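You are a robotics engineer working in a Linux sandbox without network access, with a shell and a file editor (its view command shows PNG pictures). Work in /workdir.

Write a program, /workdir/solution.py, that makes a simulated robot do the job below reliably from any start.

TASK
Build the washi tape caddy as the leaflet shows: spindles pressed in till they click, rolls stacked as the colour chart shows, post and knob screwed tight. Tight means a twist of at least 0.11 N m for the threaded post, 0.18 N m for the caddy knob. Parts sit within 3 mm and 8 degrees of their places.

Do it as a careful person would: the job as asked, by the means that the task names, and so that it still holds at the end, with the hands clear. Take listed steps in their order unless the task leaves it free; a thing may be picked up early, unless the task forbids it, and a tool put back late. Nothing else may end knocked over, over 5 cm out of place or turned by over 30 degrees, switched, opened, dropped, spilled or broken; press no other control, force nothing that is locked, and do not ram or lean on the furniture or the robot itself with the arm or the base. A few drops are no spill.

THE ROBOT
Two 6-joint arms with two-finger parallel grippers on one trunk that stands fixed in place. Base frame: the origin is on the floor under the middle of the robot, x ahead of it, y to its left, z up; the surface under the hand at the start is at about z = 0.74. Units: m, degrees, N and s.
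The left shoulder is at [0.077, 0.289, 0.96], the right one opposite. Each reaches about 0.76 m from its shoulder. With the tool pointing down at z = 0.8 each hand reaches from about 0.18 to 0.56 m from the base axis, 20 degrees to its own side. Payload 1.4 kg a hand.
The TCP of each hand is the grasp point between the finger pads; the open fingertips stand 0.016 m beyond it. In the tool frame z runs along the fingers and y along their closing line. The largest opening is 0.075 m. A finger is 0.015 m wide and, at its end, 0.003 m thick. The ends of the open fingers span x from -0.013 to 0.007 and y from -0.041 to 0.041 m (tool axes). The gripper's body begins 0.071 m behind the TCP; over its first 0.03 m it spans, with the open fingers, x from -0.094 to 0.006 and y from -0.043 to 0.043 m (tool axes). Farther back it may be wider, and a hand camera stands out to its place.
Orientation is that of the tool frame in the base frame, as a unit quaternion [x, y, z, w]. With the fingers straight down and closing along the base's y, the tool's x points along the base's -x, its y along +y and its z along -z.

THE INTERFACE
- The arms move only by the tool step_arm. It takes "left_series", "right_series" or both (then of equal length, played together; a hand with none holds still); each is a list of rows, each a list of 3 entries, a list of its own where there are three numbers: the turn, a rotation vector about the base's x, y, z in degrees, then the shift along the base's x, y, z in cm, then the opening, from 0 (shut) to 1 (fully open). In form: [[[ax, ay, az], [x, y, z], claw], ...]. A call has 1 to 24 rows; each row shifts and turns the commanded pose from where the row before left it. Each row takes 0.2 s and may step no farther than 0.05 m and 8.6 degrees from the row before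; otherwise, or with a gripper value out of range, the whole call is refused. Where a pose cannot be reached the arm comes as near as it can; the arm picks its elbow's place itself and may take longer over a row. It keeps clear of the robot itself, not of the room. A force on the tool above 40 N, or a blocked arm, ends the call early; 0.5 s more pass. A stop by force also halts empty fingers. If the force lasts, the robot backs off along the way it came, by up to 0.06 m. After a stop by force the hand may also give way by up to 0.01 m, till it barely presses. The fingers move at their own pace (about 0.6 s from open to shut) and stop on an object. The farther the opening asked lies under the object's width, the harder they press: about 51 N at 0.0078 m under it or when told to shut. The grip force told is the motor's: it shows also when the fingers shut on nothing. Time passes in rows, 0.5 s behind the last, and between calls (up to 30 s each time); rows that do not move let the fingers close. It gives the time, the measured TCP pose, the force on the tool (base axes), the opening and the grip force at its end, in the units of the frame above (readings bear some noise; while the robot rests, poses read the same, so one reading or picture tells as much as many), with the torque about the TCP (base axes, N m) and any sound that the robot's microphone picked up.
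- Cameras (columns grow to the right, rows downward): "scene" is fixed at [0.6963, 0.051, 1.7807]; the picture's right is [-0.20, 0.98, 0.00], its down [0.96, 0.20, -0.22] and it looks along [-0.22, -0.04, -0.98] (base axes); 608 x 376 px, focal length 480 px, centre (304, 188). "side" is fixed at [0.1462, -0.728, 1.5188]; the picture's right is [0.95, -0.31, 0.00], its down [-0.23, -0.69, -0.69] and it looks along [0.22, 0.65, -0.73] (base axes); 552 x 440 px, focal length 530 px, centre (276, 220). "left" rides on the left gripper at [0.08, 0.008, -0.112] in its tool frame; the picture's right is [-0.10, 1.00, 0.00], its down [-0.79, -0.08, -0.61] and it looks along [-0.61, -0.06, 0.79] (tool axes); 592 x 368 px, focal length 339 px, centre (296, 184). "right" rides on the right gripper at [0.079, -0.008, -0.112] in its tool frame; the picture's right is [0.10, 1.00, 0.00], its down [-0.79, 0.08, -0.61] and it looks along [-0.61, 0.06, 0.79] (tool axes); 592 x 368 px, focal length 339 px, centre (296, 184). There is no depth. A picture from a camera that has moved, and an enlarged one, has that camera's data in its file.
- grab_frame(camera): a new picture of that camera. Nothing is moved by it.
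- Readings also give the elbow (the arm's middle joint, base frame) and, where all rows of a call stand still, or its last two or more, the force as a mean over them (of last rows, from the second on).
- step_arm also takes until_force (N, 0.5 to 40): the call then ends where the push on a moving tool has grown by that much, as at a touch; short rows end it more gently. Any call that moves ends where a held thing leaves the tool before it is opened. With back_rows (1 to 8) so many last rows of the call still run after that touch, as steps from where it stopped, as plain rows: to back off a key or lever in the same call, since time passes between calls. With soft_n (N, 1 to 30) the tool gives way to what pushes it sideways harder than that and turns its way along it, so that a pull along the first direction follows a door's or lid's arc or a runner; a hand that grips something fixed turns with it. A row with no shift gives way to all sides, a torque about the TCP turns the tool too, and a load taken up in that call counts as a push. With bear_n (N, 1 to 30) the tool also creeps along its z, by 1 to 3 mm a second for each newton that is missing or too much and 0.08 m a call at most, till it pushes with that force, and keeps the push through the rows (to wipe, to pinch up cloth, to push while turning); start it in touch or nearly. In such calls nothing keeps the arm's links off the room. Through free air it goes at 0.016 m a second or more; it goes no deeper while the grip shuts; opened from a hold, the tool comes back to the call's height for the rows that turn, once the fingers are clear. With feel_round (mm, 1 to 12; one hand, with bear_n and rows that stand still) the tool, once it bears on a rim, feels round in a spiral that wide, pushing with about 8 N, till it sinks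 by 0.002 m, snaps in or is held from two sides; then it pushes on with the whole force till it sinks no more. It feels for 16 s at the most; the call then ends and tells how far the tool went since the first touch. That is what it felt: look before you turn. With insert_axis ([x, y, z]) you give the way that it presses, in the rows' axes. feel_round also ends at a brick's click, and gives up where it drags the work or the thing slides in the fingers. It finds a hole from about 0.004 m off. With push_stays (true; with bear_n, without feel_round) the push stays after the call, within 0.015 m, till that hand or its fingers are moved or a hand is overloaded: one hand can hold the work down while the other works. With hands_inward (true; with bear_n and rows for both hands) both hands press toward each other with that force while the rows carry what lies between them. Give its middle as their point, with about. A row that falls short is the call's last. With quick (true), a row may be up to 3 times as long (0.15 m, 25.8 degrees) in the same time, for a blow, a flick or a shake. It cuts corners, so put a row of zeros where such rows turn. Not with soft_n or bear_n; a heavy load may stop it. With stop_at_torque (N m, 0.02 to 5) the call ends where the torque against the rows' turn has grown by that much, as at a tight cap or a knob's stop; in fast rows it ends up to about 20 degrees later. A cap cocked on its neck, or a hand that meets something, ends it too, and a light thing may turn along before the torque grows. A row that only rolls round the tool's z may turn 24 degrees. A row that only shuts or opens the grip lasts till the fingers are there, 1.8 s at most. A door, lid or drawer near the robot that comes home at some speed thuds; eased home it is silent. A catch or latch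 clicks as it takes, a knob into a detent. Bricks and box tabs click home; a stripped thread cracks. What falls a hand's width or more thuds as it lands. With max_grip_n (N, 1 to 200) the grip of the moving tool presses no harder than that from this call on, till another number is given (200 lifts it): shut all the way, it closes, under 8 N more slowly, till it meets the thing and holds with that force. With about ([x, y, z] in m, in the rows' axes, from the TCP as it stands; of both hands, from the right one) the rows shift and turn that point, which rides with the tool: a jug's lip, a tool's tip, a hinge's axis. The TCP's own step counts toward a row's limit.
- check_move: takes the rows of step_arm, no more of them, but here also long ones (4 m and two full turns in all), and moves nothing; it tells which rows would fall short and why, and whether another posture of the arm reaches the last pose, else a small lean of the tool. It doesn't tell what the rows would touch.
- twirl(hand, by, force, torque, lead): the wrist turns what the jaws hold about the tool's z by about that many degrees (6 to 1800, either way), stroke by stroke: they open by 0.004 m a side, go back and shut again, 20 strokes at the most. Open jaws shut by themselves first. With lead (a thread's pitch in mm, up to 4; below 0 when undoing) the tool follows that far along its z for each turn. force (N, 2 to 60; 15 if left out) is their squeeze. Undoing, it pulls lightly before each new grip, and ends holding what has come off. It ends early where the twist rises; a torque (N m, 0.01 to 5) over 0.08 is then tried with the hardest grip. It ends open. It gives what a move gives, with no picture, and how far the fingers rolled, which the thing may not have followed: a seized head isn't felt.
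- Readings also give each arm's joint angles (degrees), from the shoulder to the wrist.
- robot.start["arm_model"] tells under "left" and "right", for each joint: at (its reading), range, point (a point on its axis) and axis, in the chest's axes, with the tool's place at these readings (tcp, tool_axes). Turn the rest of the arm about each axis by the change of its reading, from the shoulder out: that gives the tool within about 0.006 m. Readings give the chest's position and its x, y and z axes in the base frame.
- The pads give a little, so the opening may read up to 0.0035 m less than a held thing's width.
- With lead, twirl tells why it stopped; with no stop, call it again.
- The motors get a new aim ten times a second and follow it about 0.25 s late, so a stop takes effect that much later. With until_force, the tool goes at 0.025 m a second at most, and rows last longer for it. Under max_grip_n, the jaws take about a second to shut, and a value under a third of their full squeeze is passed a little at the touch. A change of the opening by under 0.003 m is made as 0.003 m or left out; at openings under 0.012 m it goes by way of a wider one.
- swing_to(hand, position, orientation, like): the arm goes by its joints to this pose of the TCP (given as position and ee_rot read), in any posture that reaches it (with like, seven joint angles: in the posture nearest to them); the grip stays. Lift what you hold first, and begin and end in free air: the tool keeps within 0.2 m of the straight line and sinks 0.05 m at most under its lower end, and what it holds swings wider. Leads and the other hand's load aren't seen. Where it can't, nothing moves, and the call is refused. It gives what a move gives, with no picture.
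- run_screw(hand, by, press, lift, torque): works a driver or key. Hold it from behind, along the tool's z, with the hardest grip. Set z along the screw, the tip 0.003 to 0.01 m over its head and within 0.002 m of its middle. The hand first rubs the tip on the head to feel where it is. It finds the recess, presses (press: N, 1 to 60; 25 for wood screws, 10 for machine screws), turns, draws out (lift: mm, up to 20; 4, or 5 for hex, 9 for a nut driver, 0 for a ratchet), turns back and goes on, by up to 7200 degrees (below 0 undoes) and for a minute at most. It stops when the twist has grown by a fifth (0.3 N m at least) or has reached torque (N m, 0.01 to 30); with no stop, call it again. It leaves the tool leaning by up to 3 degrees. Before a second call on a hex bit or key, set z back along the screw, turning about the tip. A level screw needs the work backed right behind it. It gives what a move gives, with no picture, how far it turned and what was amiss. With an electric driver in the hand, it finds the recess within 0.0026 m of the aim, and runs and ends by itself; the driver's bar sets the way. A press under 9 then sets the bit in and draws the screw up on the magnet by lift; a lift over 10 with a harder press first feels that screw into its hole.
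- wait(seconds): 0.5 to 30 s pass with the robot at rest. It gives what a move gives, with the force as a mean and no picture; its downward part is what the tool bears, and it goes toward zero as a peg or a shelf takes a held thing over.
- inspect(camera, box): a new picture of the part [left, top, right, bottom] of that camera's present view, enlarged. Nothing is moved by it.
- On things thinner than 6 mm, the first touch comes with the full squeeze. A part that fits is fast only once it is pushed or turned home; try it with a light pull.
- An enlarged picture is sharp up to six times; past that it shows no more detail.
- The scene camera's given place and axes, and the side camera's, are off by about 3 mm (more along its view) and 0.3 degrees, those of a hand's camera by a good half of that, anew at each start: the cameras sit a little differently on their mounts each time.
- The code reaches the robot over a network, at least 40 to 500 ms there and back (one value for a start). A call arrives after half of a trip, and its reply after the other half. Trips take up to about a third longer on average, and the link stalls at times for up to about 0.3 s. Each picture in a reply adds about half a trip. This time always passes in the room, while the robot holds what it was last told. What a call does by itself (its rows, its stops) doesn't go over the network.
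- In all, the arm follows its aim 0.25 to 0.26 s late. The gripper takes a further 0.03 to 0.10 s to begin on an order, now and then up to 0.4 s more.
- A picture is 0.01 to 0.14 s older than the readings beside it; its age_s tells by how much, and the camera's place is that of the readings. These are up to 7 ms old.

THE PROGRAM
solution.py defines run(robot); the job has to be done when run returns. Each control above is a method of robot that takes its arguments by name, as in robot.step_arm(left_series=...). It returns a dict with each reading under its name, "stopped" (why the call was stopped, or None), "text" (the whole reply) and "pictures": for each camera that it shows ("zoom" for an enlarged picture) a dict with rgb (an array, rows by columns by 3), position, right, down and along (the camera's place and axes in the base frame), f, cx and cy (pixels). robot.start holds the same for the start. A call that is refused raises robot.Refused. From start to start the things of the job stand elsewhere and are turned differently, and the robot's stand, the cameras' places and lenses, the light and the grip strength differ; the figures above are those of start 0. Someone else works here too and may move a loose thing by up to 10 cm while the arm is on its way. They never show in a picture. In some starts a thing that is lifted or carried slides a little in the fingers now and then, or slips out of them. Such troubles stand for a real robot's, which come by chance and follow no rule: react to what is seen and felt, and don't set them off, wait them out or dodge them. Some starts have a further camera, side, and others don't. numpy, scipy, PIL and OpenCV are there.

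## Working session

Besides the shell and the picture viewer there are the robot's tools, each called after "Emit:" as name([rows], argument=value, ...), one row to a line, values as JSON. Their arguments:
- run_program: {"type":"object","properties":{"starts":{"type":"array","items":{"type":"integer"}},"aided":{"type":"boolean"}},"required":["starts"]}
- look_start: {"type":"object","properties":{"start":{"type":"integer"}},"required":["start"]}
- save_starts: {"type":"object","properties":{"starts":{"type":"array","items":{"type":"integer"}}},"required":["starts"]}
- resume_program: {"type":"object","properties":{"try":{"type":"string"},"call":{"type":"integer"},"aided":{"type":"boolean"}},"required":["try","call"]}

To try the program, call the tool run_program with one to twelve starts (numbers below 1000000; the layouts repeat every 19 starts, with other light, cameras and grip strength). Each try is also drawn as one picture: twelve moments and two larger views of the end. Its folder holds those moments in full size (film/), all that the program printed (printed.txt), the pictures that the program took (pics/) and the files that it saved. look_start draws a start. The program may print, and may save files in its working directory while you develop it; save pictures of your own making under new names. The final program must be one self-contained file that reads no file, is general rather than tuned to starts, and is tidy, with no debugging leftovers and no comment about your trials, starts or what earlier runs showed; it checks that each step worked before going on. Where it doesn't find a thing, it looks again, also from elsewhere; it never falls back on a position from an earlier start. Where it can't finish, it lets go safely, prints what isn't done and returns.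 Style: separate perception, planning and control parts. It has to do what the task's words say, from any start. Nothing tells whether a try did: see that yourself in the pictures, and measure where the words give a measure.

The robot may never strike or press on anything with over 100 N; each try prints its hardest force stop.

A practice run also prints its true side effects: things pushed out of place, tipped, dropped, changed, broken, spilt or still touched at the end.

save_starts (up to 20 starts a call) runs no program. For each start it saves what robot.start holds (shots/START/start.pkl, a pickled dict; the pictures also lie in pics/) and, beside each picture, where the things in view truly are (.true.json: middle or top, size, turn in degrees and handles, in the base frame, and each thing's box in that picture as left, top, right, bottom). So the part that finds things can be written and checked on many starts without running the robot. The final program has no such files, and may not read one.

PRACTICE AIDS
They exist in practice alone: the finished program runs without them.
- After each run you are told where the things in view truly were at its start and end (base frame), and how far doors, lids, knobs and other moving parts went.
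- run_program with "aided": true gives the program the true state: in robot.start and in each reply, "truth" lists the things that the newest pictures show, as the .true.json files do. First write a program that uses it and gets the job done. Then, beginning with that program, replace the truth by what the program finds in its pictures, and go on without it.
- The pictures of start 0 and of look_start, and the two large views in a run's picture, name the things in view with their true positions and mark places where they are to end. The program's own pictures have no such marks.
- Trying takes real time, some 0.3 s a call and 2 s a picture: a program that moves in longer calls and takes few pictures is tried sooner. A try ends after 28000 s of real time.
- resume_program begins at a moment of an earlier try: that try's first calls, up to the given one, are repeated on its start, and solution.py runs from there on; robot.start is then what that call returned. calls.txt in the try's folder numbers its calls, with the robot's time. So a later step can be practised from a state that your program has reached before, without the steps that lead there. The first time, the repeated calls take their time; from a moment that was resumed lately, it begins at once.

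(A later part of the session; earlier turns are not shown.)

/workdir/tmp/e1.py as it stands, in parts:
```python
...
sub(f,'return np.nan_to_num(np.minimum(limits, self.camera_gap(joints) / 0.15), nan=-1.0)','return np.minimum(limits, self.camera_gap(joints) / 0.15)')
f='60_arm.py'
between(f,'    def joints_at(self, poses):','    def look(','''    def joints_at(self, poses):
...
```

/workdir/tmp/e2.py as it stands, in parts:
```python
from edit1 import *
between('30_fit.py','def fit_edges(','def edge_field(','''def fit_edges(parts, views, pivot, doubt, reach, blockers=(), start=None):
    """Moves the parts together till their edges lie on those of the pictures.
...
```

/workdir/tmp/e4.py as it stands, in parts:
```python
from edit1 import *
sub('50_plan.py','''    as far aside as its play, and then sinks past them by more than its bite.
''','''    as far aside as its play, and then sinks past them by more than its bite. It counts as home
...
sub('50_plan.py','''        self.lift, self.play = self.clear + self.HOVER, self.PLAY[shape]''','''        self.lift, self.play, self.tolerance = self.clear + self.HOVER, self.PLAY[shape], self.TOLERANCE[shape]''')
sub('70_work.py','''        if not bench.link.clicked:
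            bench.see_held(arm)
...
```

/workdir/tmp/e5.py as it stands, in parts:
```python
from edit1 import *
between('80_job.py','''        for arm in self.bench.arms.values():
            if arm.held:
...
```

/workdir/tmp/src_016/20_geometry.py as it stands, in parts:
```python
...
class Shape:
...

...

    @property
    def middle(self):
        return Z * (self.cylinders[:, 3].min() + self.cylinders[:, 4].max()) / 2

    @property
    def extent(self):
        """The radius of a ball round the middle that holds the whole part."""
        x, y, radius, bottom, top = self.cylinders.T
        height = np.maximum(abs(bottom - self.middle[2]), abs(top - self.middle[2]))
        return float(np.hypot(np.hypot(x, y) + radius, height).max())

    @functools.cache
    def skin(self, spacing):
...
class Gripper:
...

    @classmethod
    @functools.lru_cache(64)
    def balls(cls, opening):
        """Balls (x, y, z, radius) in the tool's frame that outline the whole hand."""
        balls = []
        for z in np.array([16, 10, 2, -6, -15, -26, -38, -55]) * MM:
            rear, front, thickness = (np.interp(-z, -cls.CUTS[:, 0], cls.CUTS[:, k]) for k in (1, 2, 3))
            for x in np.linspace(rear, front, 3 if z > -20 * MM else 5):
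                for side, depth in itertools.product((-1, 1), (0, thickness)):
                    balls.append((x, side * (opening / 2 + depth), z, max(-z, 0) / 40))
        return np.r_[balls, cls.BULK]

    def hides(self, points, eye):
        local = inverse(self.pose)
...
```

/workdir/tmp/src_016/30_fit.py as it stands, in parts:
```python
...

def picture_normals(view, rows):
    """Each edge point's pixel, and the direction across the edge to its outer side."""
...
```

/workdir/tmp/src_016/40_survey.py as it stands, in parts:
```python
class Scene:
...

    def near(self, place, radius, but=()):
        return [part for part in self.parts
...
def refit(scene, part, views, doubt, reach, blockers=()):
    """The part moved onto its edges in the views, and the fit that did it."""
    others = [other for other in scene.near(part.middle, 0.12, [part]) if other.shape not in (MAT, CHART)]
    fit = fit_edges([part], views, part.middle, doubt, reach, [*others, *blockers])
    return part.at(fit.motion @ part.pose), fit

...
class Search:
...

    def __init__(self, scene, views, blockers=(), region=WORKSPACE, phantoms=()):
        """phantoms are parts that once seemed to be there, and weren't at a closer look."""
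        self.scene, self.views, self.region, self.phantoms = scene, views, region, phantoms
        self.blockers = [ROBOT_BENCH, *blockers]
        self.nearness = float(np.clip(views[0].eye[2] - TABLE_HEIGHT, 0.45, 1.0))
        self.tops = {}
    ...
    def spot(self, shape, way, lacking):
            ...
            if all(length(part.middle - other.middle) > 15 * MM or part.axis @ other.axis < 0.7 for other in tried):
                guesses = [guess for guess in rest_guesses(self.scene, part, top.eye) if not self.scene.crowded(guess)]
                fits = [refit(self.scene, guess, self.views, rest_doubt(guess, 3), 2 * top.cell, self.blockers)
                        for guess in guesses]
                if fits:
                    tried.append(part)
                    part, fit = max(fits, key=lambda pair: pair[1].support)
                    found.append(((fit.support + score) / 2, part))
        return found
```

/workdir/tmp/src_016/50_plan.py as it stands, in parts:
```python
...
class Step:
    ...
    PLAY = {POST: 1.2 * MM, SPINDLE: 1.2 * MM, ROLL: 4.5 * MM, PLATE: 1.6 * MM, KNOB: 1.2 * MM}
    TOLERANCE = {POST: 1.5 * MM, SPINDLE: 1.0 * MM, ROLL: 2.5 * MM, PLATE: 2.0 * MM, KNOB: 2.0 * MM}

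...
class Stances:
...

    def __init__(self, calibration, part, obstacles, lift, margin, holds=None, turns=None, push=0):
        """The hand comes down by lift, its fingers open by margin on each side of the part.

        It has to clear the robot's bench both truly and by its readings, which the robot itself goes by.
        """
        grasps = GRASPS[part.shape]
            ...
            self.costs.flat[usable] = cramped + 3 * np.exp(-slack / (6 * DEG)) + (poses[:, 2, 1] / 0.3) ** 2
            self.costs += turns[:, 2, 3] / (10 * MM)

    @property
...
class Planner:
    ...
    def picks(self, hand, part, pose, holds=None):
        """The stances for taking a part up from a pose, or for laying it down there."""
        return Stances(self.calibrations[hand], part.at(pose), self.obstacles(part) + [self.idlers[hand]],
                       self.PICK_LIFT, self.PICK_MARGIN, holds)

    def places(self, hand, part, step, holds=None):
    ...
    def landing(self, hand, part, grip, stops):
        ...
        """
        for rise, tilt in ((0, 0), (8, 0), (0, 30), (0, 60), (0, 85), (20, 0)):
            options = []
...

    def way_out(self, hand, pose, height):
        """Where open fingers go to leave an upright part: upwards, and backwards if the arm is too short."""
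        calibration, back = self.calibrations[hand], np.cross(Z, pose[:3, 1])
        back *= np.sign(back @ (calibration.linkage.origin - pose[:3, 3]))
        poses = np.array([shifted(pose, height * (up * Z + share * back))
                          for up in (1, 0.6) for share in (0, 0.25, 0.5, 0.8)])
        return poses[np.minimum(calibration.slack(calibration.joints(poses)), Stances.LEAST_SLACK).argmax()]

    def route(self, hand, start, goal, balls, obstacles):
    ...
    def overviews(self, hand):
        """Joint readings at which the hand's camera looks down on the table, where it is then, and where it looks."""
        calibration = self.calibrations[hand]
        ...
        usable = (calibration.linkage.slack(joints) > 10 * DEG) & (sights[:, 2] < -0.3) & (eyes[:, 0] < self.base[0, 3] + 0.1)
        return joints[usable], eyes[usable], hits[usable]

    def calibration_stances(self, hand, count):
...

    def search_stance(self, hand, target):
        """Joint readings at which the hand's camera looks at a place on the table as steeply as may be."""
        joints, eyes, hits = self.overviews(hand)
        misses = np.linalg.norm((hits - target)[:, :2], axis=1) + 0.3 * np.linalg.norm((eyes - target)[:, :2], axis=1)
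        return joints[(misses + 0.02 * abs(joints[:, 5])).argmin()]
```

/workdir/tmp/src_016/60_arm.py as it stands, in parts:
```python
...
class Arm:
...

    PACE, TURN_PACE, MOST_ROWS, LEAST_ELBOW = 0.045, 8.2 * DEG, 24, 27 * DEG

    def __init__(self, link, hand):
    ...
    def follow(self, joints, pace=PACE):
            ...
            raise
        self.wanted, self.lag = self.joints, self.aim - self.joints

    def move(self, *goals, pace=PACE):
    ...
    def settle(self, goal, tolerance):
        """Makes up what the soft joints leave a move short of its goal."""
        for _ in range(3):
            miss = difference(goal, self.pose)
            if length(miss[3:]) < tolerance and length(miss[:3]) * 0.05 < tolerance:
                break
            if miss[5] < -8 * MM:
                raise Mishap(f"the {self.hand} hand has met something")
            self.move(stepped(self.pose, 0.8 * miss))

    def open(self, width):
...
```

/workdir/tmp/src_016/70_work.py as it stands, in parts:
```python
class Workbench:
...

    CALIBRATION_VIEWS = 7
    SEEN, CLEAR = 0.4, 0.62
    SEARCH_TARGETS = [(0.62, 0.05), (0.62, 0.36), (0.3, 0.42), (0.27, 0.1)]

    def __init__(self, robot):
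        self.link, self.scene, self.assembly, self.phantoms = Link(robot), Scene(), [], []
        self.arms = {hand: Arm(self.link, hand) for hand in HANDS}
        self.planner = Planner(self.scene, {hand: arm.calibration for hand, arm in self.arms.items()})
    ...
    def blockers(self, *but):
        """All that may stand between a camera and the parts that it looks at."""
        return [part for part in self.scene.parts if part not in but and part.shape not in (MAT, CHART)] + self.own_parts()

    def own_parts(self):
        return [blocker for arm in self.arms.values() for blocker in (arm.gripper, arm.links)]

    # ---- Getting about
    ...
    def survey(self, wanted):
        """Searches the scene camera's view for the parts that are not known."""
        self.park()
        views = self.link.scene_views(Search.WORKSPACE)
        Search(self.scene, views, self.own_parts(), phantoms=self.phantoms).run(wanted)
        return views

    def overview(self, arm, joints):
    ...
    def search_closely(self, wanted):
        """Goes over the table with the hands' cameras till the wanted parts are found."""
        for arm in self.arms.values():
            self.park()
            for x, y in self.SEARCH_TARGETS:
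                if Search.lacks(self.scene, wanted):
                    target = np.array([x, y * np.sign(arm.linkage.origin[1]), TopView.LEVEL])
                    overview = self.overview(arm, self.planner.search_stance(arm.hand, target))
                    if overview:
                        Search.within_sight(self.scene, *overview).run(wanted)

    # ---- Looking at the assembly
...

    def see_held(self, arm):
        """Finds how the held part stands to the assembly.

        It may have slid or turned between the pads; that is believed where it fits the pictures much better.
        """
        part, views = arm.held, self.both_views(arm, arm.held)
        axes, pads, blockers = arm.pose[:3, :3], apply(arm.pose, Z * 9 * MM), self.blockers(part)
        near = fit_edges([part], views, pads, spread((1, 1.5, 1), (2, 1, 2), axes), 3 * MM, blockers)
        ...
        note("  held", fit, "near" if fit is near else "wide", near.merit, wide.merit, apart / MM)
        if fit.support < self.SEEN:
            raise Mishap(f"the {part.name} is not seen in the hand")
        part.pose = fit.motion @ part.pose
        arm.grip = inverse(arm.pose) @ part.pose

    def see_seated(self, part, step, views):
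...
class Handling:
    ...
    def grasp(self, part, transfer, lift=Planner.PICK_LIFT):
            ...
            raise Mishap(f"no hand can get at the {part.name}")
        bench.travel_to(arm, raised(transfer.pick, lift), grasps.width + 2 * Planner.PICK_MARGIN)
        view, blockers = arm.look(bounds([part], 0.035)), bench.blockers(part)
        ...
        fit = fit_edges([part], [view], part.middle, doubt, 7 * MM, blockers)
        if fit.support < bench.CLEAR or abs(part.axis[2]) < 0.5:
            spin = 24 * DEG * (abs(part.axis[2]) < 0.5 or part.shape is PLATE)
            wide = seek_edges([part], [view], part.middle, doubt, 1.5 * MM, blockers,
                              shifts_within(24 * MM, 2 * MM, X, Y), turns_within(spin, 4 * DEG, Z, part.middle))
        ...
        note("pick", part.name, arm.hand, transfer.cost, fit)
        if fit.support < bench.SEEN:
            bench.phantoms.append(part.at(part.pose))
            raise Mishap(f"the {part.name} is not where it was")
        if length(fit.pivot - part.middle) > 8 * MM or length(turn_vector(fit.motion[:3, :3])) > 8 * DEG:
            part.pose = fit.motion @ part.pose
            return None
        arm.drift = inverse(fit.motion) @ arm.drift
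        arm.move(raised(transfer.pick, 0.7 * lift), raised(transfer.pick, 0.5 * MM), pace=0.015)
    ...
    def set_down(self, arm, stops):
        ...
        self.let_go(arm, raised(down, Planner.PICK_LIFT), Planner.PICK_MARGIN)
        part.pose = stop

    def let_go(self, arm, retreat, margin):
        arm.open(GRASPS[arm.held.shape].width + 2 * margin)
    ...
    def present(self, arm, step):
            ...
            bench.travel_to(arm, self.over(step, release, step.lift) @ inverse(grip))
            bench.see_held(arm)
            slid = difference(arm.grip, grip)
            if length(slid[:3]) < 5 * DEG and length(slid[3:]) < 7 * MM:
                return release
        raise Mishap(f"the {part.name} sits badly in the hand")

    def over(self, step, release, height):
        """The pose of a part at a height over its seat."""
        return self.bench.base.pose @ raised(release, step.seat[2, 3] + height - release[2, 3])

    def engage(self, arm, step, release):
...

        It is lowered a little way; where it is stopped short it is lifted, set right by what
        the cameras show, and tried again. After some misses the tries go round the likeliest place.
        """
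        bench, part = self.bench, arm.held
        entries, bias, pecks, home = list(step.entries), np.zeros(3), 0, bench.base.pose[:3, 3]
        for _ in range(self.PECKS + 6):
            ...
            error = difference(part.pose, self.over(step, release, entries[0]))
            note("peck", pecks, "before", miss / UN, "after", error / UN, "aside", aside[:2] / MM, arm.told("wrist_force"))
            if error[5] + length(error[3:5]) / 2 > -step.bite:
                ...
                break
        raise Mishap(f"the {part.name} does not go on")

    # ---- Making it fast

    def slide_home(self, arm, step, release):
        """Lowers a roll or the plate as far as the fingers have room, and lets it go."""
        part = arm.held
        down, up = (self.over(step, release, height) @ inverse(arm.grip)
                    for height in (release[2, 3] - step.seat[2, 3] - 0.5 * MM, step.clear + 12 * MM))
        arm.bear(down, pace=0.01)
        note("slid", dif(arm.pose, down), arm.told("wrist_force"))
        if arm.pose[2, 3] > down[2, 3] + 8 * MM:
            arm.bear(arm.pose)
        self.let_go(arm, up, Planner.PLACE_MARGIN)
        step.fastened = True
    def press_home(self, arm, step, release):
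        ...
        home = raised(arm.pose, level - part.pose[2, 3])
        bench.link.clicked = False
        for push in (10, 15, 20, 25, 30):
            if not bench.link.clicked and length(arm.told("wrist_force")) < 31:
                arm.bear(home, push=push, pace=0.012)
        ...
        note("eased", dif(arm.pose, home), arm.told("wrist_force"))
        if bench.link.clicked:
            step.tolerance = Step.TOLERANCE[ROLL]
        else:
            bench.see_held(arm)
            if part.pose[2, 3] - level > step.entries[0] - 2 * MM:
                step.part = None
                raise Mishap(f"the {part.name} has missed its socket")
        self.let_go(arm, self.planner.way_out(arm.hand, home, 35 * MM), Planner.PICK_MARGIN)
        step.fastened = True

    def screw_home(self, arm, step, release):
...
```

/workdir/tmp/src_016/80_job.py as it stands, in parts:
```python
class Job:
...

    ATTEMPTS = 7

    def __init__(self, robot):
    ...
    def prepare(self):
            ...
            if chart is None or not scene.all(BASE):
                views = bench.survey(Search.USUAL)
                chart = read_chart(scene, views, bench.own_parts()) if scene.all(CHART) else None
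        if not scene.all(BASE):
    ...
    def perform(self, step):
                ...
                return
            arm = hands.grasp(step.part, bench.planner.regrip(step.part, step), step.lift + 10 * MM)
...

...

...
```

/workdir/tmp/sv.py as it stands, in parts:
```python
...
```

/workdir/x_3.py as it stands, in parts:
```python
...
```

```bash
cd /workdir && cat > tmp/edit2.py <<'E'
import re
def sub(f,a,b,n=1):
    p='/workdir/src/'+f; s=open(p).read(); assert s.count(a)==n,(f,a,s.count(a)); open(p,'w').write(s.replace(a,b))
E
cat > tmp/e3.py <<'E'
from edit2 import *
# geometry
sub('20_geometry.py','''    @property
    def face(self):
''','''    @property
    def lying(self):
        return abs(self.axis[2]) < 0.5

    @property
    def lookalikes(self):
        """The other ways in which the part may lie and look much the same: end for end."""
        return [self.at(self.pose @ frame(Z * POST_HEIGHT, turn(X * np.pi)))] * (self.shape in (SPINDLE, POST))

    @property
    def face(self):
''')
sub('30_fit.py','''def picture_normals(view, rows):''','''def exposure(part, eye, blockers):
    """The share of a part's edges that the blockers leave in sight."""
    return len(visible_edges([part], eye, blockers)) / len(visible_edges([part], eye))


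def picture_normals(view, rows):''')
# survey
sub('40_survey.py','''    def near(self, place, radius, but=()):''','''    def screens(self, part):
        """The things that may hide some of a part."""
        return [other for other in self.near(part.middle, 0.15, [part]) if other.shape not in (MAT, CHART)]

    def near(self, place, radius, but=()):''')
sub('40_survey.py','''    others = [other for other in scene.near(part.middle, 0.12, [part]) if other.shape not in (MAT, CHART)]
    fit = fit_edges([part], views, part.middle, doubt, reach, [*others, *blockers])
''','''    fit = fit_edges([part], views, part.middle, doubt, reach, [*scene.screens(part), *blockers])
''')
sub('40_survey.py','''    @classmethod
    def restore(cls, scene, parts):
        """Takes back known parts that a search has neither found nor ruled out: they may be hidden."""
''','''    def recheck(self, parts):
        """Drops those of some known parts that the views don't bear out, and gives them."""
        doubted = [part for part in parts
                   if refit(self.scene, part, self.views, rest_doubt(part, 3), 4 * MM, self.blockers)[1].support < 0.45]
        self.scene.parts = [part for part in self.scene.parts if part not in doubted]
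        return doubted

    @classmethod
    def restore(cls, scene, parts):
        """Takes back known parts that a search has neither found nor ruled out: they may be hidden."""
''')
sub('40_survey.py','''                guesses = [guess for guess in rest_guesses(self.scene, part, top.eye) if not self.scene.crowded(guess)]
                fits = [refit(self.scene, guess, self.views, rest_doubt(guess, 3), 2 * top.cell, self.blockers)
                        for guess in guesses]
                if fits:
                    tried.append(part)
                    part, fit = max(fits, key=lambda pair: pair[1].support)
                    found.append(((fit.support + score) / 2, part))
        return found
''','''                guesses = [guess for guess in rest_guesses(self.scene, part, top.eye) if self.plausible(guess)]
                if guesses:
                    tried.append(part)
                    part, fit = self.best_fit(guesses, 2 * top.cell)
                    if part.lying:
                        part, fit = self.best_fit([part, *part.lookalikes], 2 * top.cell)
                    found.append(((fit.support + score) / 2, part))
        return found

    def plausible(self, part):
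        """Whether there is room for a part, and enough of it shows from behind the known ones to judge by."""
        return not self.scene.crowded(part) and (
            isinstance(part.shape, Slab) or exposure(part, self.views[0].eye, self.scene.screens(part)) > 0.55)

    def best_fit(self, guesses, reach):
        return max((refit(self.scene, guess, self.views, rest_doubt(guess, 3), reach, self.blockers) for guess in guesses),
                   key=lambda pair: pair[1].support)
''')
# planning
sub('50_plan.py','''    def __init__(self, calibration, part, obstacles, lift, margin, holds=None, turns=None, push=0):
        """The hand comes down by lift, its fingers open by margin on each side of the part.

        It has to clear the robot's bench both truly and by its readings, which the robot itself goes by.
        """''','''    def __init__(self, calibration, part, obstacles, lift, margin, holds=None, turns=None, push=0, screens=()):
        """The hand comes down by lift, its fingers open by margin on each side of the part.

        It has to clear the robot's bench both truly and by its readings, which the robot itself goes by.
        Before it comes down, its camera should see the part past the screens.
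        """''')
sub('50_plan.py','''            self.costs += turns[:, 2, 3] / (10 * MM)
''','''            for spot, screen in itertools.product(thinned(part.face, 5), screens):
                self.costs.flat[usable] += 0.6 * screen.hides(lifted[reached, :3] @ Linkage.CAMERA, spot)
            self.costs += turns[:, 2, 3] / (10 * MM)
''')
sub('50_plan.py','''        return Stances(self.calibrations[hand], part.at(pose), self.obstacles(part) + [self.idlers[hand]],
                       self.PICK_LIFT, self.PICK_MARGIN, holds)
''','''        obstacles, part = self.obstacles(part), part.at(pose)
        screens = [other for other in obstacles if other.shape in (BENCH, POST, SPINDLE)
                   and other.middle[2] > part.middle[2] + 15 * MM and other.gap(part.middle[None])[0] < 0.12]
        return Stances(self.calibrations[hand], part, obstacles + [self.idlers[hand]],
                       self.PICK_LIFT, self.PICK_MARGIN, holds, screens=screens)
''')
sub('50_plan.py','''(0, 85), (20, 0)):''','''(0, 85), (20, 0), (35, 0), (50, 0)):''')
sub('50_plan.py','''        """Where open fingers go to leave an upright part: upwards, and backwards if the arm is too short."""
        calibration, back = self.calibrations[hand], np.cross(Z, pose[:3, 1])
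        back *= np.sign(back @ (calibration.linkage.origin - pose[:3, 3]))
        poses = np.array([shifted(pose, height * (up * Z + share * back))
                          for up in (1, 0.6) for share in (0, 0.25, 0.5, 0.8)])
        return poses[np.minimum(calibration.slack(calibration.joints(poses)), Stances.LEAST_SLACK).argmax()]
''','''        """Where open fingers go to leave an upright part: upwards, and to or fro as far as the arm needs."""
        calibration, back = self.calibrations[hand], np.cross(Z, pose[:3, 1])
        back *= np.sign(back @ (calibration.linkage.origin - pose[:3, 3]))
        poses = np.array([shifted(pose, height * (up * Z + share * back))
                          for up in (1, 0.6, 0.3) for share in (0, 0.25, -0.25, 0.5, -0.5, 0.8)])
        joints = calibration.joints(poses)
        gaps = np.minimum(*(bench_room(tool, Gripper.balls(0.055)) for tool in (poses, calibration.linkage.tool(joints))))
        return poses[(np.minimum(calibration.slack(joints), Stances.LEAST_SLACK) + 10 * np.minimum(gaps, 6 * MM)).argmax()]
''')
sub('50_plan.py','''        """Joint readings at which the hand's camera looks down on the table, where it is then, and where it looks."""''',
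'''        """Joint readings at which the hand's camera looks down on the table, the tool's poses, and where it looks."""''')
sub('50_plan.py','''        return joints[usable], eyes[usable], hits[usable]
''','''        return joints[usable], poses[usable], hits[usable]
''')
sub('50_plan.py','''    def search_stance(self, hand, target):
        """Joint readings at which the hand's camera looks at a place on the table as steeply as may be."""
        joints, eyes, hits = self.overviews(hand)
        misses = np.linalg.norm((hits - target)[:, :2], axis=1) + 0.3 * np.linalg.norm((eyes - target)[:, :2], axis=1)
        return joints[(misses + 0.02 * abs(joints[:, 5])).argmin()]
''','''    def search_stances(self, hints):
        """Hands and joint readings, one after the other, that show the most of what is not yet seen of the table.

        The places of the hints count most, and the mat, where the scene camera misses little, least.
        """
        spots = Search.grid(0.03)
        needs = np.where(self.scene.ground(spots) > TABLE_HEIGHT, 0.4, 1.0) * np.where(spots[:, 0] < 0.3, 2, 1)
        for hint in hints:
            needs += 12 * (np.linalg.norm(spots - hint, axis=1) < 0.07)
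        stances, sights = [], []
        for hand in HANDS:
            joints, poses, _ = (thinned(values, 500) for values in self.overviews(hand))
            for stance, pose in zip(joints, self.calibrations[hand].true(poses)):
                stances.append((hand, stance))
                sights.append(self.sight(pose @ self.calibrations[hand].camera, spots))
        while True:
            best = (np.array(sights) @ needs).argmax()
            needs = needs * (1 - 0.9 * sights[best])
            yield stances[best]

    def sight(self, camera, spots):
        """How well a hand's camera at a pose shows some spots, from 0 to 1. The fingers fill the picture's lower middle."""
        local = apply(inverse(camera), spots)
        across, down = (local[:, :2] / np.maximum(local[:, 2:], 1e-3)).T
        free = (abs(across) < 0.72) & (down > -0.45) & (down < np.clip(1.2 * abs(across) - 0.5, -0.17, 0.1))
        free &= ~ROBOT_BENCH.hides(spots, camera[:3, 3])
        return free * np.interp(np.linalg.norm(local, axis=1), (0.36, 0.5), (1, 0))
''')
sub('40_survey.py','''    @classmethod
    def within_sight(cls, scene, view, gripper):
        """A search of as much of the table as a hand's camera shows well."""
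        grid = np.array([(x, y, TopView.LEVEL) for x, y in itertools.product(
            *(np.arange(low, high, 0.02) for low, high in zip(*cls.WORKSPACE)))])
        shown = grid[view.shows(grid) & (np.linalg.norm(grid - view.eye, axis=1) < 0.52), :2]
        return cls(scene, [view], [gripper], (shown.min(0), shown.max(0) + 0.02) if len(shown) else cls.WORKSPACE)
''','''    @classmethod
    def grid(cls, spacing):
        """Spots all over the table."""
        axes = (np.arange(low, high, spacing) for low, high in zip(*cls.WORKSPACE))
        return np.array([(x, y, TopView.LEVEL) for x, y in itertools.product(*axes)])

    @classmethod
    def within_sight(cls, scene, view, gripper, phantoms=()):
        """A search of as much of the table as a hand's camera shows well."""
        grid = cls.grid(0.02)
        shown = grid[view.shows(grid) & (np.linalg.norm(grid - view.eye, axis=1) < 0.52), :2]
        return cls(scene, [view], [gripper], (shown.min(0), shown.max(0) + 0.02) if len(shown) else cls.WORKSPACE, phantoms)
''')
# arm
sub('60_arm.py','''    @property
    def gripper(self):''','''    @property
    def touching(self):
        return self.told("wrist_force")[2] > self.TOUCH

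    @property
    def gripper(self):''')
sub('60_arm.py','''    PACE, TURN_PACE, MOST_ROWS, LEAST_ELBOW = 0.045, 8.2 * DEG, 24, 27 * DEG
''','''    PACE, TURN_PACE, MOST_ROWS, LEAST_ELBOW, TOUCH = 0.045, 8.2 * DEG, 24, 27 * DEG, 6.5
''')
sub('60_arm.py','''        self.wanted, self.lag = self.joints, self.aim - self.joints
''','''        if not self.touching:
            self.wanted, self.lag = self.joints, self.aim - self.joints
''')
sub('60_arm.py','''        """Makes up what the soft joints leave a move short of its goal."""
        for _ in range(3):
            miss = difference(goal, self.pose)
            if length(miss[3:]) < tolerance and length(miss[:3]) * 0.05 < tolerance:
                break
            if miss[5] < -8 * MM:
                raise Mishap(f"the {self.hand} hand has met something")
            self.move(stepped(self.pose, 0.8 * miss))
''','''        """Makes up what the soft joints leave a move short of its goal, unless the fingertips are down already."""
        for _ in range(3):
            miss = difference(goal, self.pose)
            if miss[5] < -8 * MM:
                raise Mishap(f"the {self.hand} hand has met something")
            if self.touching or max(length(miss[3:]), 0.05 * length(miss[:3])) < tolerance:
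                break
            self.move(stepped(self.pose, 0.8 * miss))
        if self.touching:
            self.bear(self.pose)
''')
# work
sub('70_work.py','''    CALIBRATION_VIEWS = 7
    SEEN, CLEAR = 0.4, 0.62
    SEARCH_TARGETS = [(0.62, 0.05), (0.62, 0.36), (0.3, 0.42), (0.27, 0.1)]

    def __init__(self, robot):
        self.link, self.scene, self.assembly, self.phantoms = Link(robot), Scene(), [], []
''','''    CALIBRATION_VIEWS, SEARCH_VIEWS = 7, 10
    SEEN, CLEAR = 0.4, 0.62

    def __init__(self, robot):
        self.link, self.scene = Link(robot), Scene()
        self.assembly, self.phantoms, self.lost = [], [], []
''')
sub('70_work.py','''        return [part for part in self.scene.parts if part not in but and part.shape not in (MAT, CHART)] + self.own_parts()

    def own_parts(self):
        return [blocker for arm in self.arms.values() for blocker in (arm.gripper, arm.links)]
''','''        return [part for part in self.scene.parts if part not in but and part.shape not in (MAT, CHART)] + self.own_parts()

    def own_parts(self):
        return [ROBOT_BENCH] + [blocker for arm in self.arms.values() for blocker in (arm.gripper, arm.links)]
''')
sub('70_work.py','''        """Searches the scene camera's view for the parts that are not known."""
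        self.park()
        views = self.link.scene_views(Search.WORKSPACE)
        Search(self.scene, views, self.own_parts(), phantoms=self.phantoms).run(wanted)
        return views
''','''        """Checks the loose parts against the scene camera's view, and searches it for those that are not known."""
        self.park()
        search = Search(self.scene, self.link.scene_views(Search.WORKSPACE), self.own_parts(), phantoms=self.phantoms)
        doubted = search.recheck([part for part in self.scene.parts
                                  if part not in self.assembly and part.shape not in (MAT, CHART)])
        note("doubted", [part.name for part in doubted])
        search.run(wanted)
        Search.restore(self.scene, doubted)
        self.lost += [part for part in doubted if part not in self.scene.parts]
        return search
''')
sub('70_work.py','''        """Goes over the table with the hands' cameras till the wanted parts are found."""
        for arm in self.arms.values():
            self.park()
            for x, y in self.SEARCH_TARGETS:
                if Search.lacks(self.scene, wanted):
                    target = np.array([x, y * np.sign(arm.linkage.origin[1]), TopView.LEVEL])
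                    overview = self.overview(arm, self.planner.search_stance(arm.hand, target))
                    if overview:
                        Search.within_sight(self.scene, *overview).run(wanted)
''','''        """Goes over the table with the hands' cameras till the wanted parts are found; first where they were last."""
        shapes = [shape for shape, *_ in wanted]
        stances = self.planner.search_stances([part.middle for part in self.lost if part.shape in shapes][-2:])
        for _ in range(self.SEARCH_VIEWS):
            if Search.lacks(self.scene, wanted):
                hand, joints = next(stances)
                idle = self.other(self.arms[hand])
                self.rest(idle, self.planner.parking(idle.hand))
                overview = self.overview(self.arms[hand], joints)
                if overview:
                    Search.within_sight(self.scene, *overview, self.phantoms).run(wanted)
''')
sub('70_work.py','''        if fit.support < bench.CLEAR or abs(part.axis[2]) < 0.5:
            spin = 24 * DEG * (abs(part.axis[2]) < 0.5 or part.shape is PLATE)
''','''        if fit.support < bench.CLEAR or part.lying:
            spin = 24 * DEG * (part.lying or part.shape is PLATE)
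''')
sub('70_work.py','''        if fit.support < bench.SEEN:
            bench.phantoms.append(part.at(part.pose))
            raise Mishap(f"the {part.name} is not where it was")
        if length(fit.pivot - part.middle) > 8 * MM or length(turn_vector(fit.motion[:3, :3])) > 8 * DEG:
            part.pose = fit.motion @ part.pose
            return None
''','''        seen = part.at(fit.motion @ part.pose)
        if part.lying and bench.see_reversed(seen, [view], fit.merit, blockers):
            part.pose = seen.pose
            return None
        if fit.support < bench.SEEN or exposure(seen, view.eye, blockers) < 0.3:
            bench.phantoms.append(part.at(part.pose))
            raise Mishap(f"the {part.name} is not where it was")
        if length(fit.pivot - part.middle) > 8 * MM or length(turn_vector(fit.motion[:3, :3])) > 8 * DEG:
            part.pose = seen.pose
            return None
''')
sub('70_work.py','''    def see_held(self, arm):
        """Finds how the held part stands to the assembly.

        It may have slid or turned between the pads; that is believed where it fits the pictures much better.
        """
        part, views = arm.held, self.both_views(arm, arm.held)
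''','''    def see_reversed(self, part, views, merit, blockers):
        """Whether the part fits the views better end for end than with a merit; its pose is put right then."""
        for twin in part.lookalikes:
            fit = fit_edges([twin], views, twin.middle, spread(1, 2), 4 * MM, blockers)
            note("  reversed", fit.merit, "against", merit)
            if fit.support > self.SEEN and fit.merit > 1.04 * merit:
                part.pose = fit.motion @ twin.pose
                return True
        return False

    def see_held(self, arm, whole=False):
        """Finds how the held part stands to the assembly; where it shows whole, also which way up it is.

        It may have slid or turned between the pads; that is believed where it fits the pictures much better.
        """
        part, views = arm.held, self.both_views(arm, arm.held)
''')
sub('70_work.py','''        if fit.support < self.SEEN:
            raise Mishap(f"the {part.name} is not seen in the hand")
        part.pose = fit.motion @ part.pose
        arm.grip = inverse(arm.pose) @ part.pose
''','''        seen = part.at(fit.motion @ part.pose)
        if not (whole and self.see_reversed(seen, views, fit.merit, blockers)) and fit.support < self.SEEN:
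            raise Mishap(f"the {part.name} is not seen in the hand")
        part.pose, arm.grip = seen.pose, inverse(arm.pose) @ seen.pose
''')
sub('70_work.py','''        part.pose = stop

''','''        part.pose, self.handled = stop, None

''')
sub('70_work.py','''            bench.see_held(arm)
            slid = difference(arm.grip, grip)
''','''            bench.see_held(arm, whole=True)
            slid = difference(arm.grip, grip)
''')
sub('70_work.py','''            bench.see_held(arm)
            error = difference(part.pose, self.over(step, release, entries[0]))
            note("peck", pecks, "before", miss / UN, "after", error / UN, "aside", aside[:2] / MM, arm.told("wrist_force"))
            if error[5] + length(error[3:5]) / 2 > -step.bite:
                bias += 0.5 * np.r_[error[3:5] - aside[:2], 0]
                pecks += 1
            else:
                entries.pop(0)
''','''            error, sunk = self.see_entry(arm, step, release, entries[0])
            note("peck", pecks, "before", miss / UN, "after", error / UN, "aside", aside[:2] / MM, arm.told("wrist_force"))
            if not sunk:
                bias += 0.5 * np.r_[error[:2] - aside[:2], 0]
                pecks += 1
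                if part.shape in (SPINDLE, POST) and length(error[:2]) < 3.5 * MM:
                    self.circle(arm, shifted(below, -error * [1, 1, 0]))
                    error, sunk = self.see_entry(arm, step, release, entries[0])
                    note("circled", error / MM, sunk, arm.told("wrist_force"))
            if sunk:
                entries.pop(0)
''')
sub('70_work.py','''"after", error / UN,''','''"after", np.r_[0, 0, 0, error / MM],''')
sub('70_work.py','''        raise Mishap(f"the {part.name} does not go on")

''','''        raise Mishap(f"the {part.name} does not go on")

    def see_entry(self, arm, step, release, entry):
        """How far the held part is from an entry, and whether it has sunk past it."""
        self.bench.see_held(arm)
        error = arm.held.pose[:3, 3] - self.over(step, release, entry)[:3, 3]
        return error, error[2] + length(error[:2]) / 2 < -step.bite

    def circle(self, arm, centre):
        """Rubs the held part round on a rim under a light push, so that it slips over it."""
        ring = [shifted(centre, 3 * MM * min(k / 3, 1, (14 - k) / 2) * heading(k * 60 * DEG)) for k in range(1, 15)]
        arm.bear(*ring, pace=0.0045, push=3)

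''')
sub('70_work.py','''        It is lowered a little way; where it is stopped short it is lifted, set right by what
        the cameras show, and tried again. After some misses the tries go round the likeliest place.
        """
        bench, part = self.bench, arm.held
''','''        It is lowered a little way; where it is stopped short it is rubbed round, or lifted, set right by
        what the cameras show, and tried again. After some misses the tries go round the likeliest place.
        """
        bench, part = self.bench, arm.held
        bench.link.clicked = False
''')
sub('70_work.py','''        bench.link.clicked = False
        for push in''','''        for push in''')
sub('70_work.py','''        if bench.link.clicked:
            step.tolerance = Step.TOLERANCE[ROLL]
        else:
            bench.see_held(arm)
            if part.pose[2, 3] - level > step.entries[0] - 2 * MM:
                step.part = None
                raise Mishap(f"the {part.name} has missed its socket")
        self.let_go(arm, self.planner.way_out(arm.hand, home, 35 * MM), Planner.PICK_MARGIN)
        step.fastened = True
''','''        step.fastened = bench.link.clicked
        if not step.fastened:
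            bench.see_held(arm)
            if part.pose[2, 3] - level > step.entries[0] - 2 * MM:
                step.part = None
                raise Mishap(f"the {part.name} has missed its socket")
            step.fastened = part.pose[2, 3] - level < 0.7 * MM
        self.let_go(arm, self.planner.way_out(arm.hand, home, 35 * MM), Planner.PICK_MARGIN)
        if not step.fastened:
            raise Mishap(f"the {part.name} has not clicked")
''')
sub('50_plan.py','''SPINDLE: 1.0 * MM, ROLL: 2.5 * MM''','''SPINDLE: 2.5 * MM, ROLL: 2.5 * MM''')
# job
sub('80_job.py','''    ATTEMPTS = 7
''','''    ATTEMPTS = 9
''')
sub('80_job.py','''                views = bench.survey(Search.USUAL)
                chart = read_chart''','''                views = bench.survey(Search.USUAL).views
                chart = read_chart''')
sub('80_job.py','''            arm = hands.grasp(step.part, bench.planner.regrip(step.part, step), step.lift + 10 * MM)
''','''            bench.link.clicked = False
            arm = hands.grasp(step.part, bench.planner.regrip(step.part, step), step.lift + 10 * MM)
''')
sub('80_job.py','''            if rise > 5 * MM:
                arm.move(bench.planner.way_out(arm.hand, arm.pose, rise), pace=0.012)
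''','''            if rise > 5 * MM:
                with contextlib.suppress(Blocked):
                    arm.move(bench.planner.way_out(arm.hand, arm.pose, rise), pace=0.012)
''')
sub('80_job.py','''        scene.parts = [part for part in scene.parts if part in bench.assembly or part is not self.hands.handled]
        bench.find_assembly()
        if step.part and self.on_seat(step):
            return
        loose = [part for part in scene.parts if part not in bench.assembly and part.shape not in (MAT, CHART)]
        scene.parts = [part for part in scene.parts if part not in loose]
        views = bench.survey(Search.USUAL)
        Search.restore(scene, loose)
        wanted = [kind for kind in Search.USUAL + Search.FALLEN if kind[0] is step.shape]
        if self.lacks(step):
            Search(scene, views, bench.own_parts(), phantoms=bench.phantoms).run(wanted)
        if self.lacks(step) and not self.on_seat(step):
            bench.search_closely(wanted)
''','''        if self.hands.handled in scene.parts and self.hands.handled not in bench.assembly:
            scene.parts.remove(self.hands.handled)
            bench.lost.append(self.hands.handled)
        bench.find_assembly()
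        if step.part and self.on_seat(step):
            return
        search = bench.survey(Search.USUAL)
        wanted = [kind for kind in Search.USUAL + Search.FALLEN if kind[0] is step.shape]
        if self.lacks(step):
            search.run(wanted)
        if self.lacks(step) and not self.on_seat(step):
            bench.search_closely(wanted)
            if self.lacks(step):
                bench.phantoms.clear()
''')
E
cd tmp && python e3.py && cd .. && grep -n "blockers = \[ROBOT_BENCH\|ROBOT_BENCH" src/*.py | cut -c1-170; grep -n "step_arm\|seated" runs/016_start32/notes.txt | head -8 | cut -c1-200
```

```text
src/20_geometry.py:393:ROBOT_BENCH = Part(BENCH, frame([0.05, 0, 0.87]))
src/40_survey.py:176:        self.blockers = [ROBOT_BENCH, *blockers]
src/50_plan.py:60:    return (ROBOT_BENCH.gap(balls[..., :3]) - balls[..., 3]).min(-1)
src/50_plan.py:137:            if ROBOT_BENCH.gap(part.middle) < 0.25:
src/50_plan.py:174:        self.fixtures, self.lookouts, self.idlers, self.watchers = [ROBOT_BENCH], {}, {}, {}
src/50_plan.py:182:        self.fixtures = [ROBOT_BENCH, leaflet_behind(self.scene.the(MAT))]
src/50_plan.py:438:        free &= ~ROBOT_BENCH.hides(spots, camera[:3, 3])
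src/70_work.py:29:        return [ROBOT_BENCH] + [blocker for arm in self.arms.values() for blocker in (arm.gripper, arm.links)]
src/70_work.py:89:            camera, fit = locate_camera(self.scene.parts, view, [arm.gripper, ROBOT_BENCH], wide)
65:[72]   seated sup=0.59/169 d=[ 0.01  0.14 -0.    0.45  0.14 -0.85] sd=[0.21 0.14 0.25 0.1  0.23 0.13] [0.36 0.15 3.9 ]
72:[77]   seated sup=0.59/114 d=[ 0.18 -0.43 -0.   -0.07 -0.05 -1.21] sd=[0.23 0.16 0.25 0.11 0.23 0.14] [0.24 0.08 3.55]
79:[82]   seated sup=0.56/116 d=[ 0.19 -0.35  0.    0.   -0.01 -1.46] sd=[0.23 0.17 0.25 0.11 0.23 0.14] [0.25 0.12 3.29]
86:[87]   seated sup=0.57/117 d=[ 0.18 -0.16  0.    0.2   0.1  -1.66] sd=[0.23 0.17 0.25 0.12 0.23 0.13] [0.31 0.23 3.09]
93:[92]   seated sup=0.59/115 d=[ 0.19 -0.39 -0.   -0.12 -0.05 -1.95] sd=[0.23 0.16 0.25 0.11 0.23 0.14] [0.16 0.08 2.8 ]
100:[97]   seated sup=0.61/117 d=[ 0.19 -0.31 -0.   -0.12 -0.04 -2.34] sd=[0.23 0.16 0.25 0.11 0.23 0.14] [0.1  0.09 2.41]
107:[102]   seated sup=0.57/117 d=[ 0.12 -0.09  0.    0.18  0.07 -2.57] sd=[0.23 0.17 0.25 0.12 0.23 0.13] [0.25 0.16 2.18]
114:[107]   seated sup=0.62/117 d=[ 0.23 -0.32 -0.   -0.03  0.   -2.84] sd=[0.23 0.16 0.25 0.11 0.23 0.13] [0.2  0.17 1.91]
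```

```bash
cd /workdir && cat > tmp/e4.py <<'E'
from edit2 import *
sub('40_survey.py','''        self.scene, self.views, self.region, self.phantoms = scene, views, region, phantoms
        self.blockers = [ROBOT_BENCH, *blockers]
''','''        self.scene, self.views, self.blockers, self.region, self.phantoms = scene, views, blockers, region, phantoms
''')
sub('40_survey.py','''    def __init__(self, scene, views, blockers=(), region=WORKSPACE, phantoms=()):''','''    def __init__(self, scene, views, blockers, region=WORKSPACE, phantoms=()):''')
sub('40_survey.py','''        return cls(scene, [view], [gripper], (shown.min(0), shown.max(0) + 0.02) if len(shown) else cls.WORKSPACE, phantoms)
''','''        region = (shown.min(0), shown.max(0) + 0.02) if len(shown) else cls.WORKSPACE
        return cls(scene, [view], [ROBOT_BENCH, gripper], region, phantoms)
''')
E
cd tmp && python e4.py && cd .. && cat devlib.py | head -40; cat > tmp/sv2.py <<'E'
from sv import *
import time
for s in list(SURV)[int(sys.argv[1])::2]:
    V,old=surv(s); sc=Scene(); t=time.time(); S=Search(sc,V,[ROBOT_BENCH]); S.run(Search.USUAL); out=[]
    for p in old.parts:
        q=min(sc.all(p.shape),key=lambda q:length(q.middle-p.middle),default=None)
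        if q is None or length(q.middle-p.middle)>5*MM or q.colour!=p.colour: out.append('lost '+p.name)
        elif p.shape is SPINDLE and p.axis@q.axis<0: out.append('flip')
    t=time.time()-t; sup=[refit(sc,p,V,rest_doubt(p,3),4*MM,S.blockers)[1].support for p in sc.parts]
    print(s,len(old.parts),len(sc.parts),out,round(t,1),[(p.name,round(x,2)) for p,x in zip(sc.parts,sup) if x<.5],flush=True)
E
(python tmp/sv2.py 0 > tmp/d1.txt 2>&1 & python tmp/sv2.py 1 > tmp/d2.txt 2>&1; wait; cat tmp/d1.txt tmp/d2.txt | sort -n | cut -c1-200)
```

```text
import glob,json,pickle,time,os
os.environ['OMP_NUM_THREADS']='1'; os.environ['OPENBLAS_NUM_THREADS']='1'
for _f in sorted(glob.glob('/workdir/src/[0-9]*.py')): exec(compile(open(_f).read(),_f,'exec'))
from PIL import Image
from mont import mont
np.set_printoptions(precision=4,suppress=True,linewidth=170)
def loadpic(path):
    p=json.load(open(path.replace('.png','.json'))); p['rgb']=np.array(Image.open(path).convert('RGB')); return p
def start(i): return pickle.load(open(f'/workdir/shots/{i}/start.pkl','rb'))
def truth(i):
    d={}
    for f in glob.glob(f'/workdir/shots/{i%19}/pics/*.true.json'):
        for t in json.load(open(f))['things']: d[(t['name'],tuple(t['centre']))]=t
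    return list(d.values())
def draw(view,parts,blockers=(),im=None,col=(0,255,255)):
    im=view.rgb.copy() if im is None else im
    if not parts: return im
    rows=visible_edges(parts,view.eye,blockers); rows=rows[view.shows(rows[:,:3])]
    for u in view.project(rows[:,:3]): im[int(u[1]),int(u[0])]=col
    return im
def read_pose(r,h): return frame(r[h+'_position'],Rotation.from_quat(r[h+'_ee_rot']).as_matrix())
def stitched(tiles):
    T=list(tiles.values()); c=np.array([[t['cx'],t['cy']] for t in T]); top=c.max(0); off=np.round(top-c).astype(int)
    H,W=T[0]['rgb'].shape[:2]; im=np.zeros((off[:,1].max()+H,off[:,0].max()+W,3),np.uint8)
    for t,(u,v) in zip(T,off): im[v:v+t['rgb'].shape[0],u:u+t['rgb'].shape[1]]=t['rgb']
    return View(dict(T[0],rgb=im,cx=top[0],cy=top[1]))
def collected(i):
    st,tiles,log=pickle.load(open(f'/workdir/runs/008_start{i}/log.pkl','rb')); return st,stitched(tiles),log
SH={s.name:s for s in (MAT,CHART,BASE,RACK,PLATE,ROLL,POST,SPINDLE,KNOB)}
def cut(V,parts,c=None,r=.055,n=220,blockers=()):
    c=parts[0].middle if c is None else c
    v=max(V,key=lambda v:np.minimum(v.project(c),v.size-v.project(c)).min()); s=n/2/(r*v.focal/v.local(c)[2]); u=v.project(c)
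    M=np.array([[s,0,n/2-s*u[0]+(s-1)/2],[0,s,n/2-s*u[1]+(s-1)/2]]); im=cv2.warpAffine(v.rgb,M,(n,n),flags=cv2.INTER_CUBIC)
    w=View(dict(rgb=im,f=v.focal*s,cx=n/2-s*(u[0]-v.centre[0]),cy=n/2-s*(u[1]-v.centre[1])),v.pose)
    return draw(w,parts,blockers,col=(255,0,0))
def note(*a): pass
0 22 22 [] 11.0 [('knob', np.float64(0.34))]
1 21 21 ['flip'] 11.4 []
2 22 22 [] 11.3 []
3 22 22 [] 10.5 []
4 22 22 [] 19.3 []
5 22 22 [] 9.9 []
6 22 22 [] 15.5 []
7 22 22 [] 13.1 []
8 22 22 ['flip'] 10.2 []
9 20 20 [] 13.9 [('spindle', np.float64(0.49))]
20 22 22 [] 11.5 []
22 22 22 [] 15.1 []
25 22 22 [] 15.2 []
27 22 22 [] 11.9 []
28 22 22 [] 11.0 [('spindle', np.float64(0.44))]
29 22 22 [] 13.3 []
30 22 22 [] 10.0 []
32 18 19 ['flip'] 12.2 []
33 22 22 [] 10.6 [('spindle', np.float64(0.42))]
34 22 22 [] 10.8 []
36 22 22 [] 13.8 []
37 20 21 ['flip'] 10.0 []
```

```bash
cd /workdir && (timeout 560 python mock.py x_3.py 0 2 9 > tmp/d1.txt 2>&1 & timeout 560 python mock.py x_3.py 5 7 8 > tmp/d2.txt 2>&1; wait; cat tmp/d1.txt tmp/d2.txt | cut -c1-260)
```

```text
The caddy is built.
t 923.0 exceptions 0
calls 562 cpu 40
0 sim 923 pics 202 calls 360 [] 18 relays 4
The caddy is built.
t 964.8 exceptions 0
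calls 597 cpu 67
2 sim 965 pics 208 calls 389 [] 18 relays 4
right spindle: the right spindle is not found
red roll: the red roll is not found
blue roll: the blue roll is not where it was
The caddy is built.
t 866.2 exceptions 0
calls 540 cpu 102
9 sim 866 pics 212 calls 328 ['[164] MISHAP the right spindle is not found', '[265] MISHAP the red roll is not found', '[357] MISHAP the blue roll is not where it was'] 21 relays 1
The caddy is built.
t 855.2 exceptions 0
calls 536 cpu 59
5 sim 855 pics 196 calls 340 [] 18 relays 1
The caddy is built.
t 842.6 exceptions 0
calls 525 cpu 85
7 sim 843 pics 199 calls 326 [] 18 relays 0
The caddy is built.
t 877.2 exceptions 0
calls 553 cpu 111
8 sim 877 pics 203 calls 350 [] 18 relays 2
```

```bash
cd /workdir && cat > tmp/v1.py <<'E'
from sv import *
np.set_printoptions(precision=2,suppress=True,linewidth=200)
def planner(s):
    V,sc=surv(s); cal={h:Calibration(Linkage([.06,y,.96]),frame([.08,0,-.112],np.array([[0,1,0],[-.79,0,-.61],[-.61,0,.79]]).T)) for h,y in (('left',.3),('right',-.3))}
    P=Planner(sc,cal); P.take_stock(); return P,sc
if __name__=='__main__':
  chart={'back':['black','brown','grey','white'],'left':['red','orange','yellow','pink'],'right':['purple','blue','teal','green']}
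  for s in (9,28,32,37,34):
    P,sc=planner(s); steps=leaflet_steps(chart)
    for p in sc.parts:
        if p.middle[0]<.215 and p.shape in GRASPS:
            step=next(t for t in steps if t.shape is p.shape and t.colour==p.colour)
            _,T=P.choose([p],step); eye=(raised(T.pick,.045)@Linkage.CAMERA)[:3]
            print(s,p.name,p.middle*100,T.hand,round(T.cost,1),T.stop is not None,'lean',round(angle_between(T.pick[:3,2],-Z)/DEG),'eye',eye*100,'exp bench',round(exposure(p,eye,[ROBOT_BENCH]),2),'grip',round(exposure(p,eye,[Gripper(raised(T.pick,.045),.052)]),2))
E
python tmp/v1.py
```

```text
9 pink roll [ 18.81 -26.35  74.75] right 2.7 False lean 30 eye [ 17.9  -26.21  94.13] exp bench 1.0 grip 1.0
9 grey roll [21.14 -7.05 74.74] right 1.5 False lean 25 eye [18.93 -7.04 93.97] exp bench 1.0 grip 1.0
9 blue roll [ 17.73 -17.19  74.74] right 11.6 False lean 20 eye [ 14.3  -17.18  93.9 ] exp bench 0.0 grip 1.0
9 brown roll [19.95  9.55 74.74] right 1.6 False lean 30 eye [19.2  10.22 94.12] exp bench 1.0 grip 1.0
28 pink roll [ 18.99 -27.62  74.75] right 2.9 False lean 30 eye [ 18.04 -27.47  94.13] exp bench 1.0 grip 1.0
28 grey roll [21.17 -8.36 74.74] right 1.4 False lean 25 eye [18.94 -8.36 93.97] exp bench 1.0 grip 1.0
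28 brown roll [19.89  8.14 74.74] right 1.5 False lean 30 eye [19.15  8.78 94.13] exp bench 1.0 grip 1.0
28 blue roll [ 17.87 -18.5   74.74] right 12.2 False lean 25 eye [ 15.7  -18.92  93.97] exp bench 0.19 grip 1.0
32 green roll [19.51 39.15 74.75] left 1.5 False lean 30 eye [18.68 39.62 94.14] exp bench 1.0 grip 1.0
32 brown roll [ 19.36 -17.94  74.75] left 1.7 False lean 30 eye [ 18.41 -18.28  94.14] exp bench 1.0 grip 1.0
37 red roll [20.25  8.79 74.74] left 2.1 False lean 30 eye [19.5   8.15 94.27] exp bench 1.0 grip 1.0
37 teal roll [20.15 18.79 74.74] right 1.4 False lean 30 eye [19.34 19.26 94.12] exp bench 1.0 grip 1.0
37 knob [19.06 -6.19 75.77] right 6.3 False lean 45 eye [21.57 -7.08 94.84] exp bench 1.0 grip 1.0
34 pink roll [ 20.91 -19.21  74.75] left 1.4 False lean 25 eye [ 18.95 -20.31  93.97] exp bench 1.0 grip 1.0
34 purple roll [20.64 -1.7  74.75] left 1.9 False lean 25 eye [18.69 -2.84 94.13] exp bench 1.0 grip 1.0
34 red roll [20.23 16.48 74.74] left 2.1 False lean 30 eye [19.29 16.33 94.27] exp bench 1.0 grip 1.0
34 teal roll [19.27  8.71 74.75] left 1.4 False lean 30 eye [18.38  8.34 94.13] exp bench 1.0 grip 1.0
```

```bash
cd /workdir && cat > tmp/e5.py <<'E'
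from edit2 import *
sub('50_plan.py','''    def way_out(self, hand, pose, height):''','''    def hover(self, part, pick, lift):
        """Where a hand stops over a pick to look at the part: farther out if the robot's bench would hide it."""
        poses = [shifted(pick, Z * lift + X * out * MM) for out in (0, 15, 30, 45)]
        return next((pose for pose in poses if exposure(part, pose[:3] @ Linkage.CAMERA, [ROBOT_BENCH]) > 0.7), poses[-1])

    def way_out(self, hand, pose, height):''')
sub('70_work.py','''bench.travel_to(arm, raised(transfer.pick, lift), grasps.width''','''bench.travel_to(arm, self.planner.hover(part, transfer.pick, lift), grasps.width''')
sub('70_work.py','''exposure(seen, view.eye, blockers) < 0.3:''','''exposure(seen, view.eye, bench.scene.screens(part)) < 0.4:''')
E
cd tmp && python e5.py && cd .. && cat > tmp/v2.py <<'E'
from v1 import *
import time
P,sc=planner(32); t=time.time(); g=P.search_stances([np.array([.2,.25,.75])]); spots=Search.grid(.01); tot=np.zeros(len(spots)); ims=[]
for k in range(10):
    h,j=next(g); cam=P.calibrations[h].linkage.tool(j)@P.calibrations[h].camera; s=P.sight(cam,spots); tot=np.maximum(tot,s); print(h,np.degrees(j).round(),cam[:3,3],round(time.time()-t,1),tot.mean().round(2))
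    im=np.uint8(np.dstack([s,tot,tot]).reshape(67,-1,3)*255)[::-1,::-1]; ims.append(cv2.resize(im,None,fx=2,fy=2))
sheet(ims,5)
E
python tmp/v2.py
```

```text
left [ 65. -10. 138.  55. -30. -85.] [0.26 0.41 1.06] 0.8 0.06
right [  0.   9. 119.  52. -30. -90.] [ 0.35 -0.43  1.06] 0.9 0.12
right [ 58.  16.  99.  65.  10. -92.] [ 0.34 -0.07  1.02] 0.9 0.16
right [ -17.   20.   93.   69.   10. -107.] [ 0.4  -0.52  1.02] 0.9 0.23
left [ 25.  10. 106.  59.   9. -65.] [0.35 0.32 1.02] 0.9 0.27
right [ 26.  10. 110.  61.  10.  86.] [ 0.27 -0.05  1.04] 0.9 0.33
left [-16.  14. 114.  61.  29.  72.] [0.35 0.35 1.06] 0.9 0.37
left [  0.   9. 119.  52. -30. -90.] [0.35 0.17 1.06] 0.9 0.42
right [ 46.  49.  49.  60. -21.  42.] [0.32 0.06 0.98] 0.9 0.48
right [-12.  16. 100.  57. -29.  76.] [ 0.4  -0.29  0.98] 0.9 0.51
```

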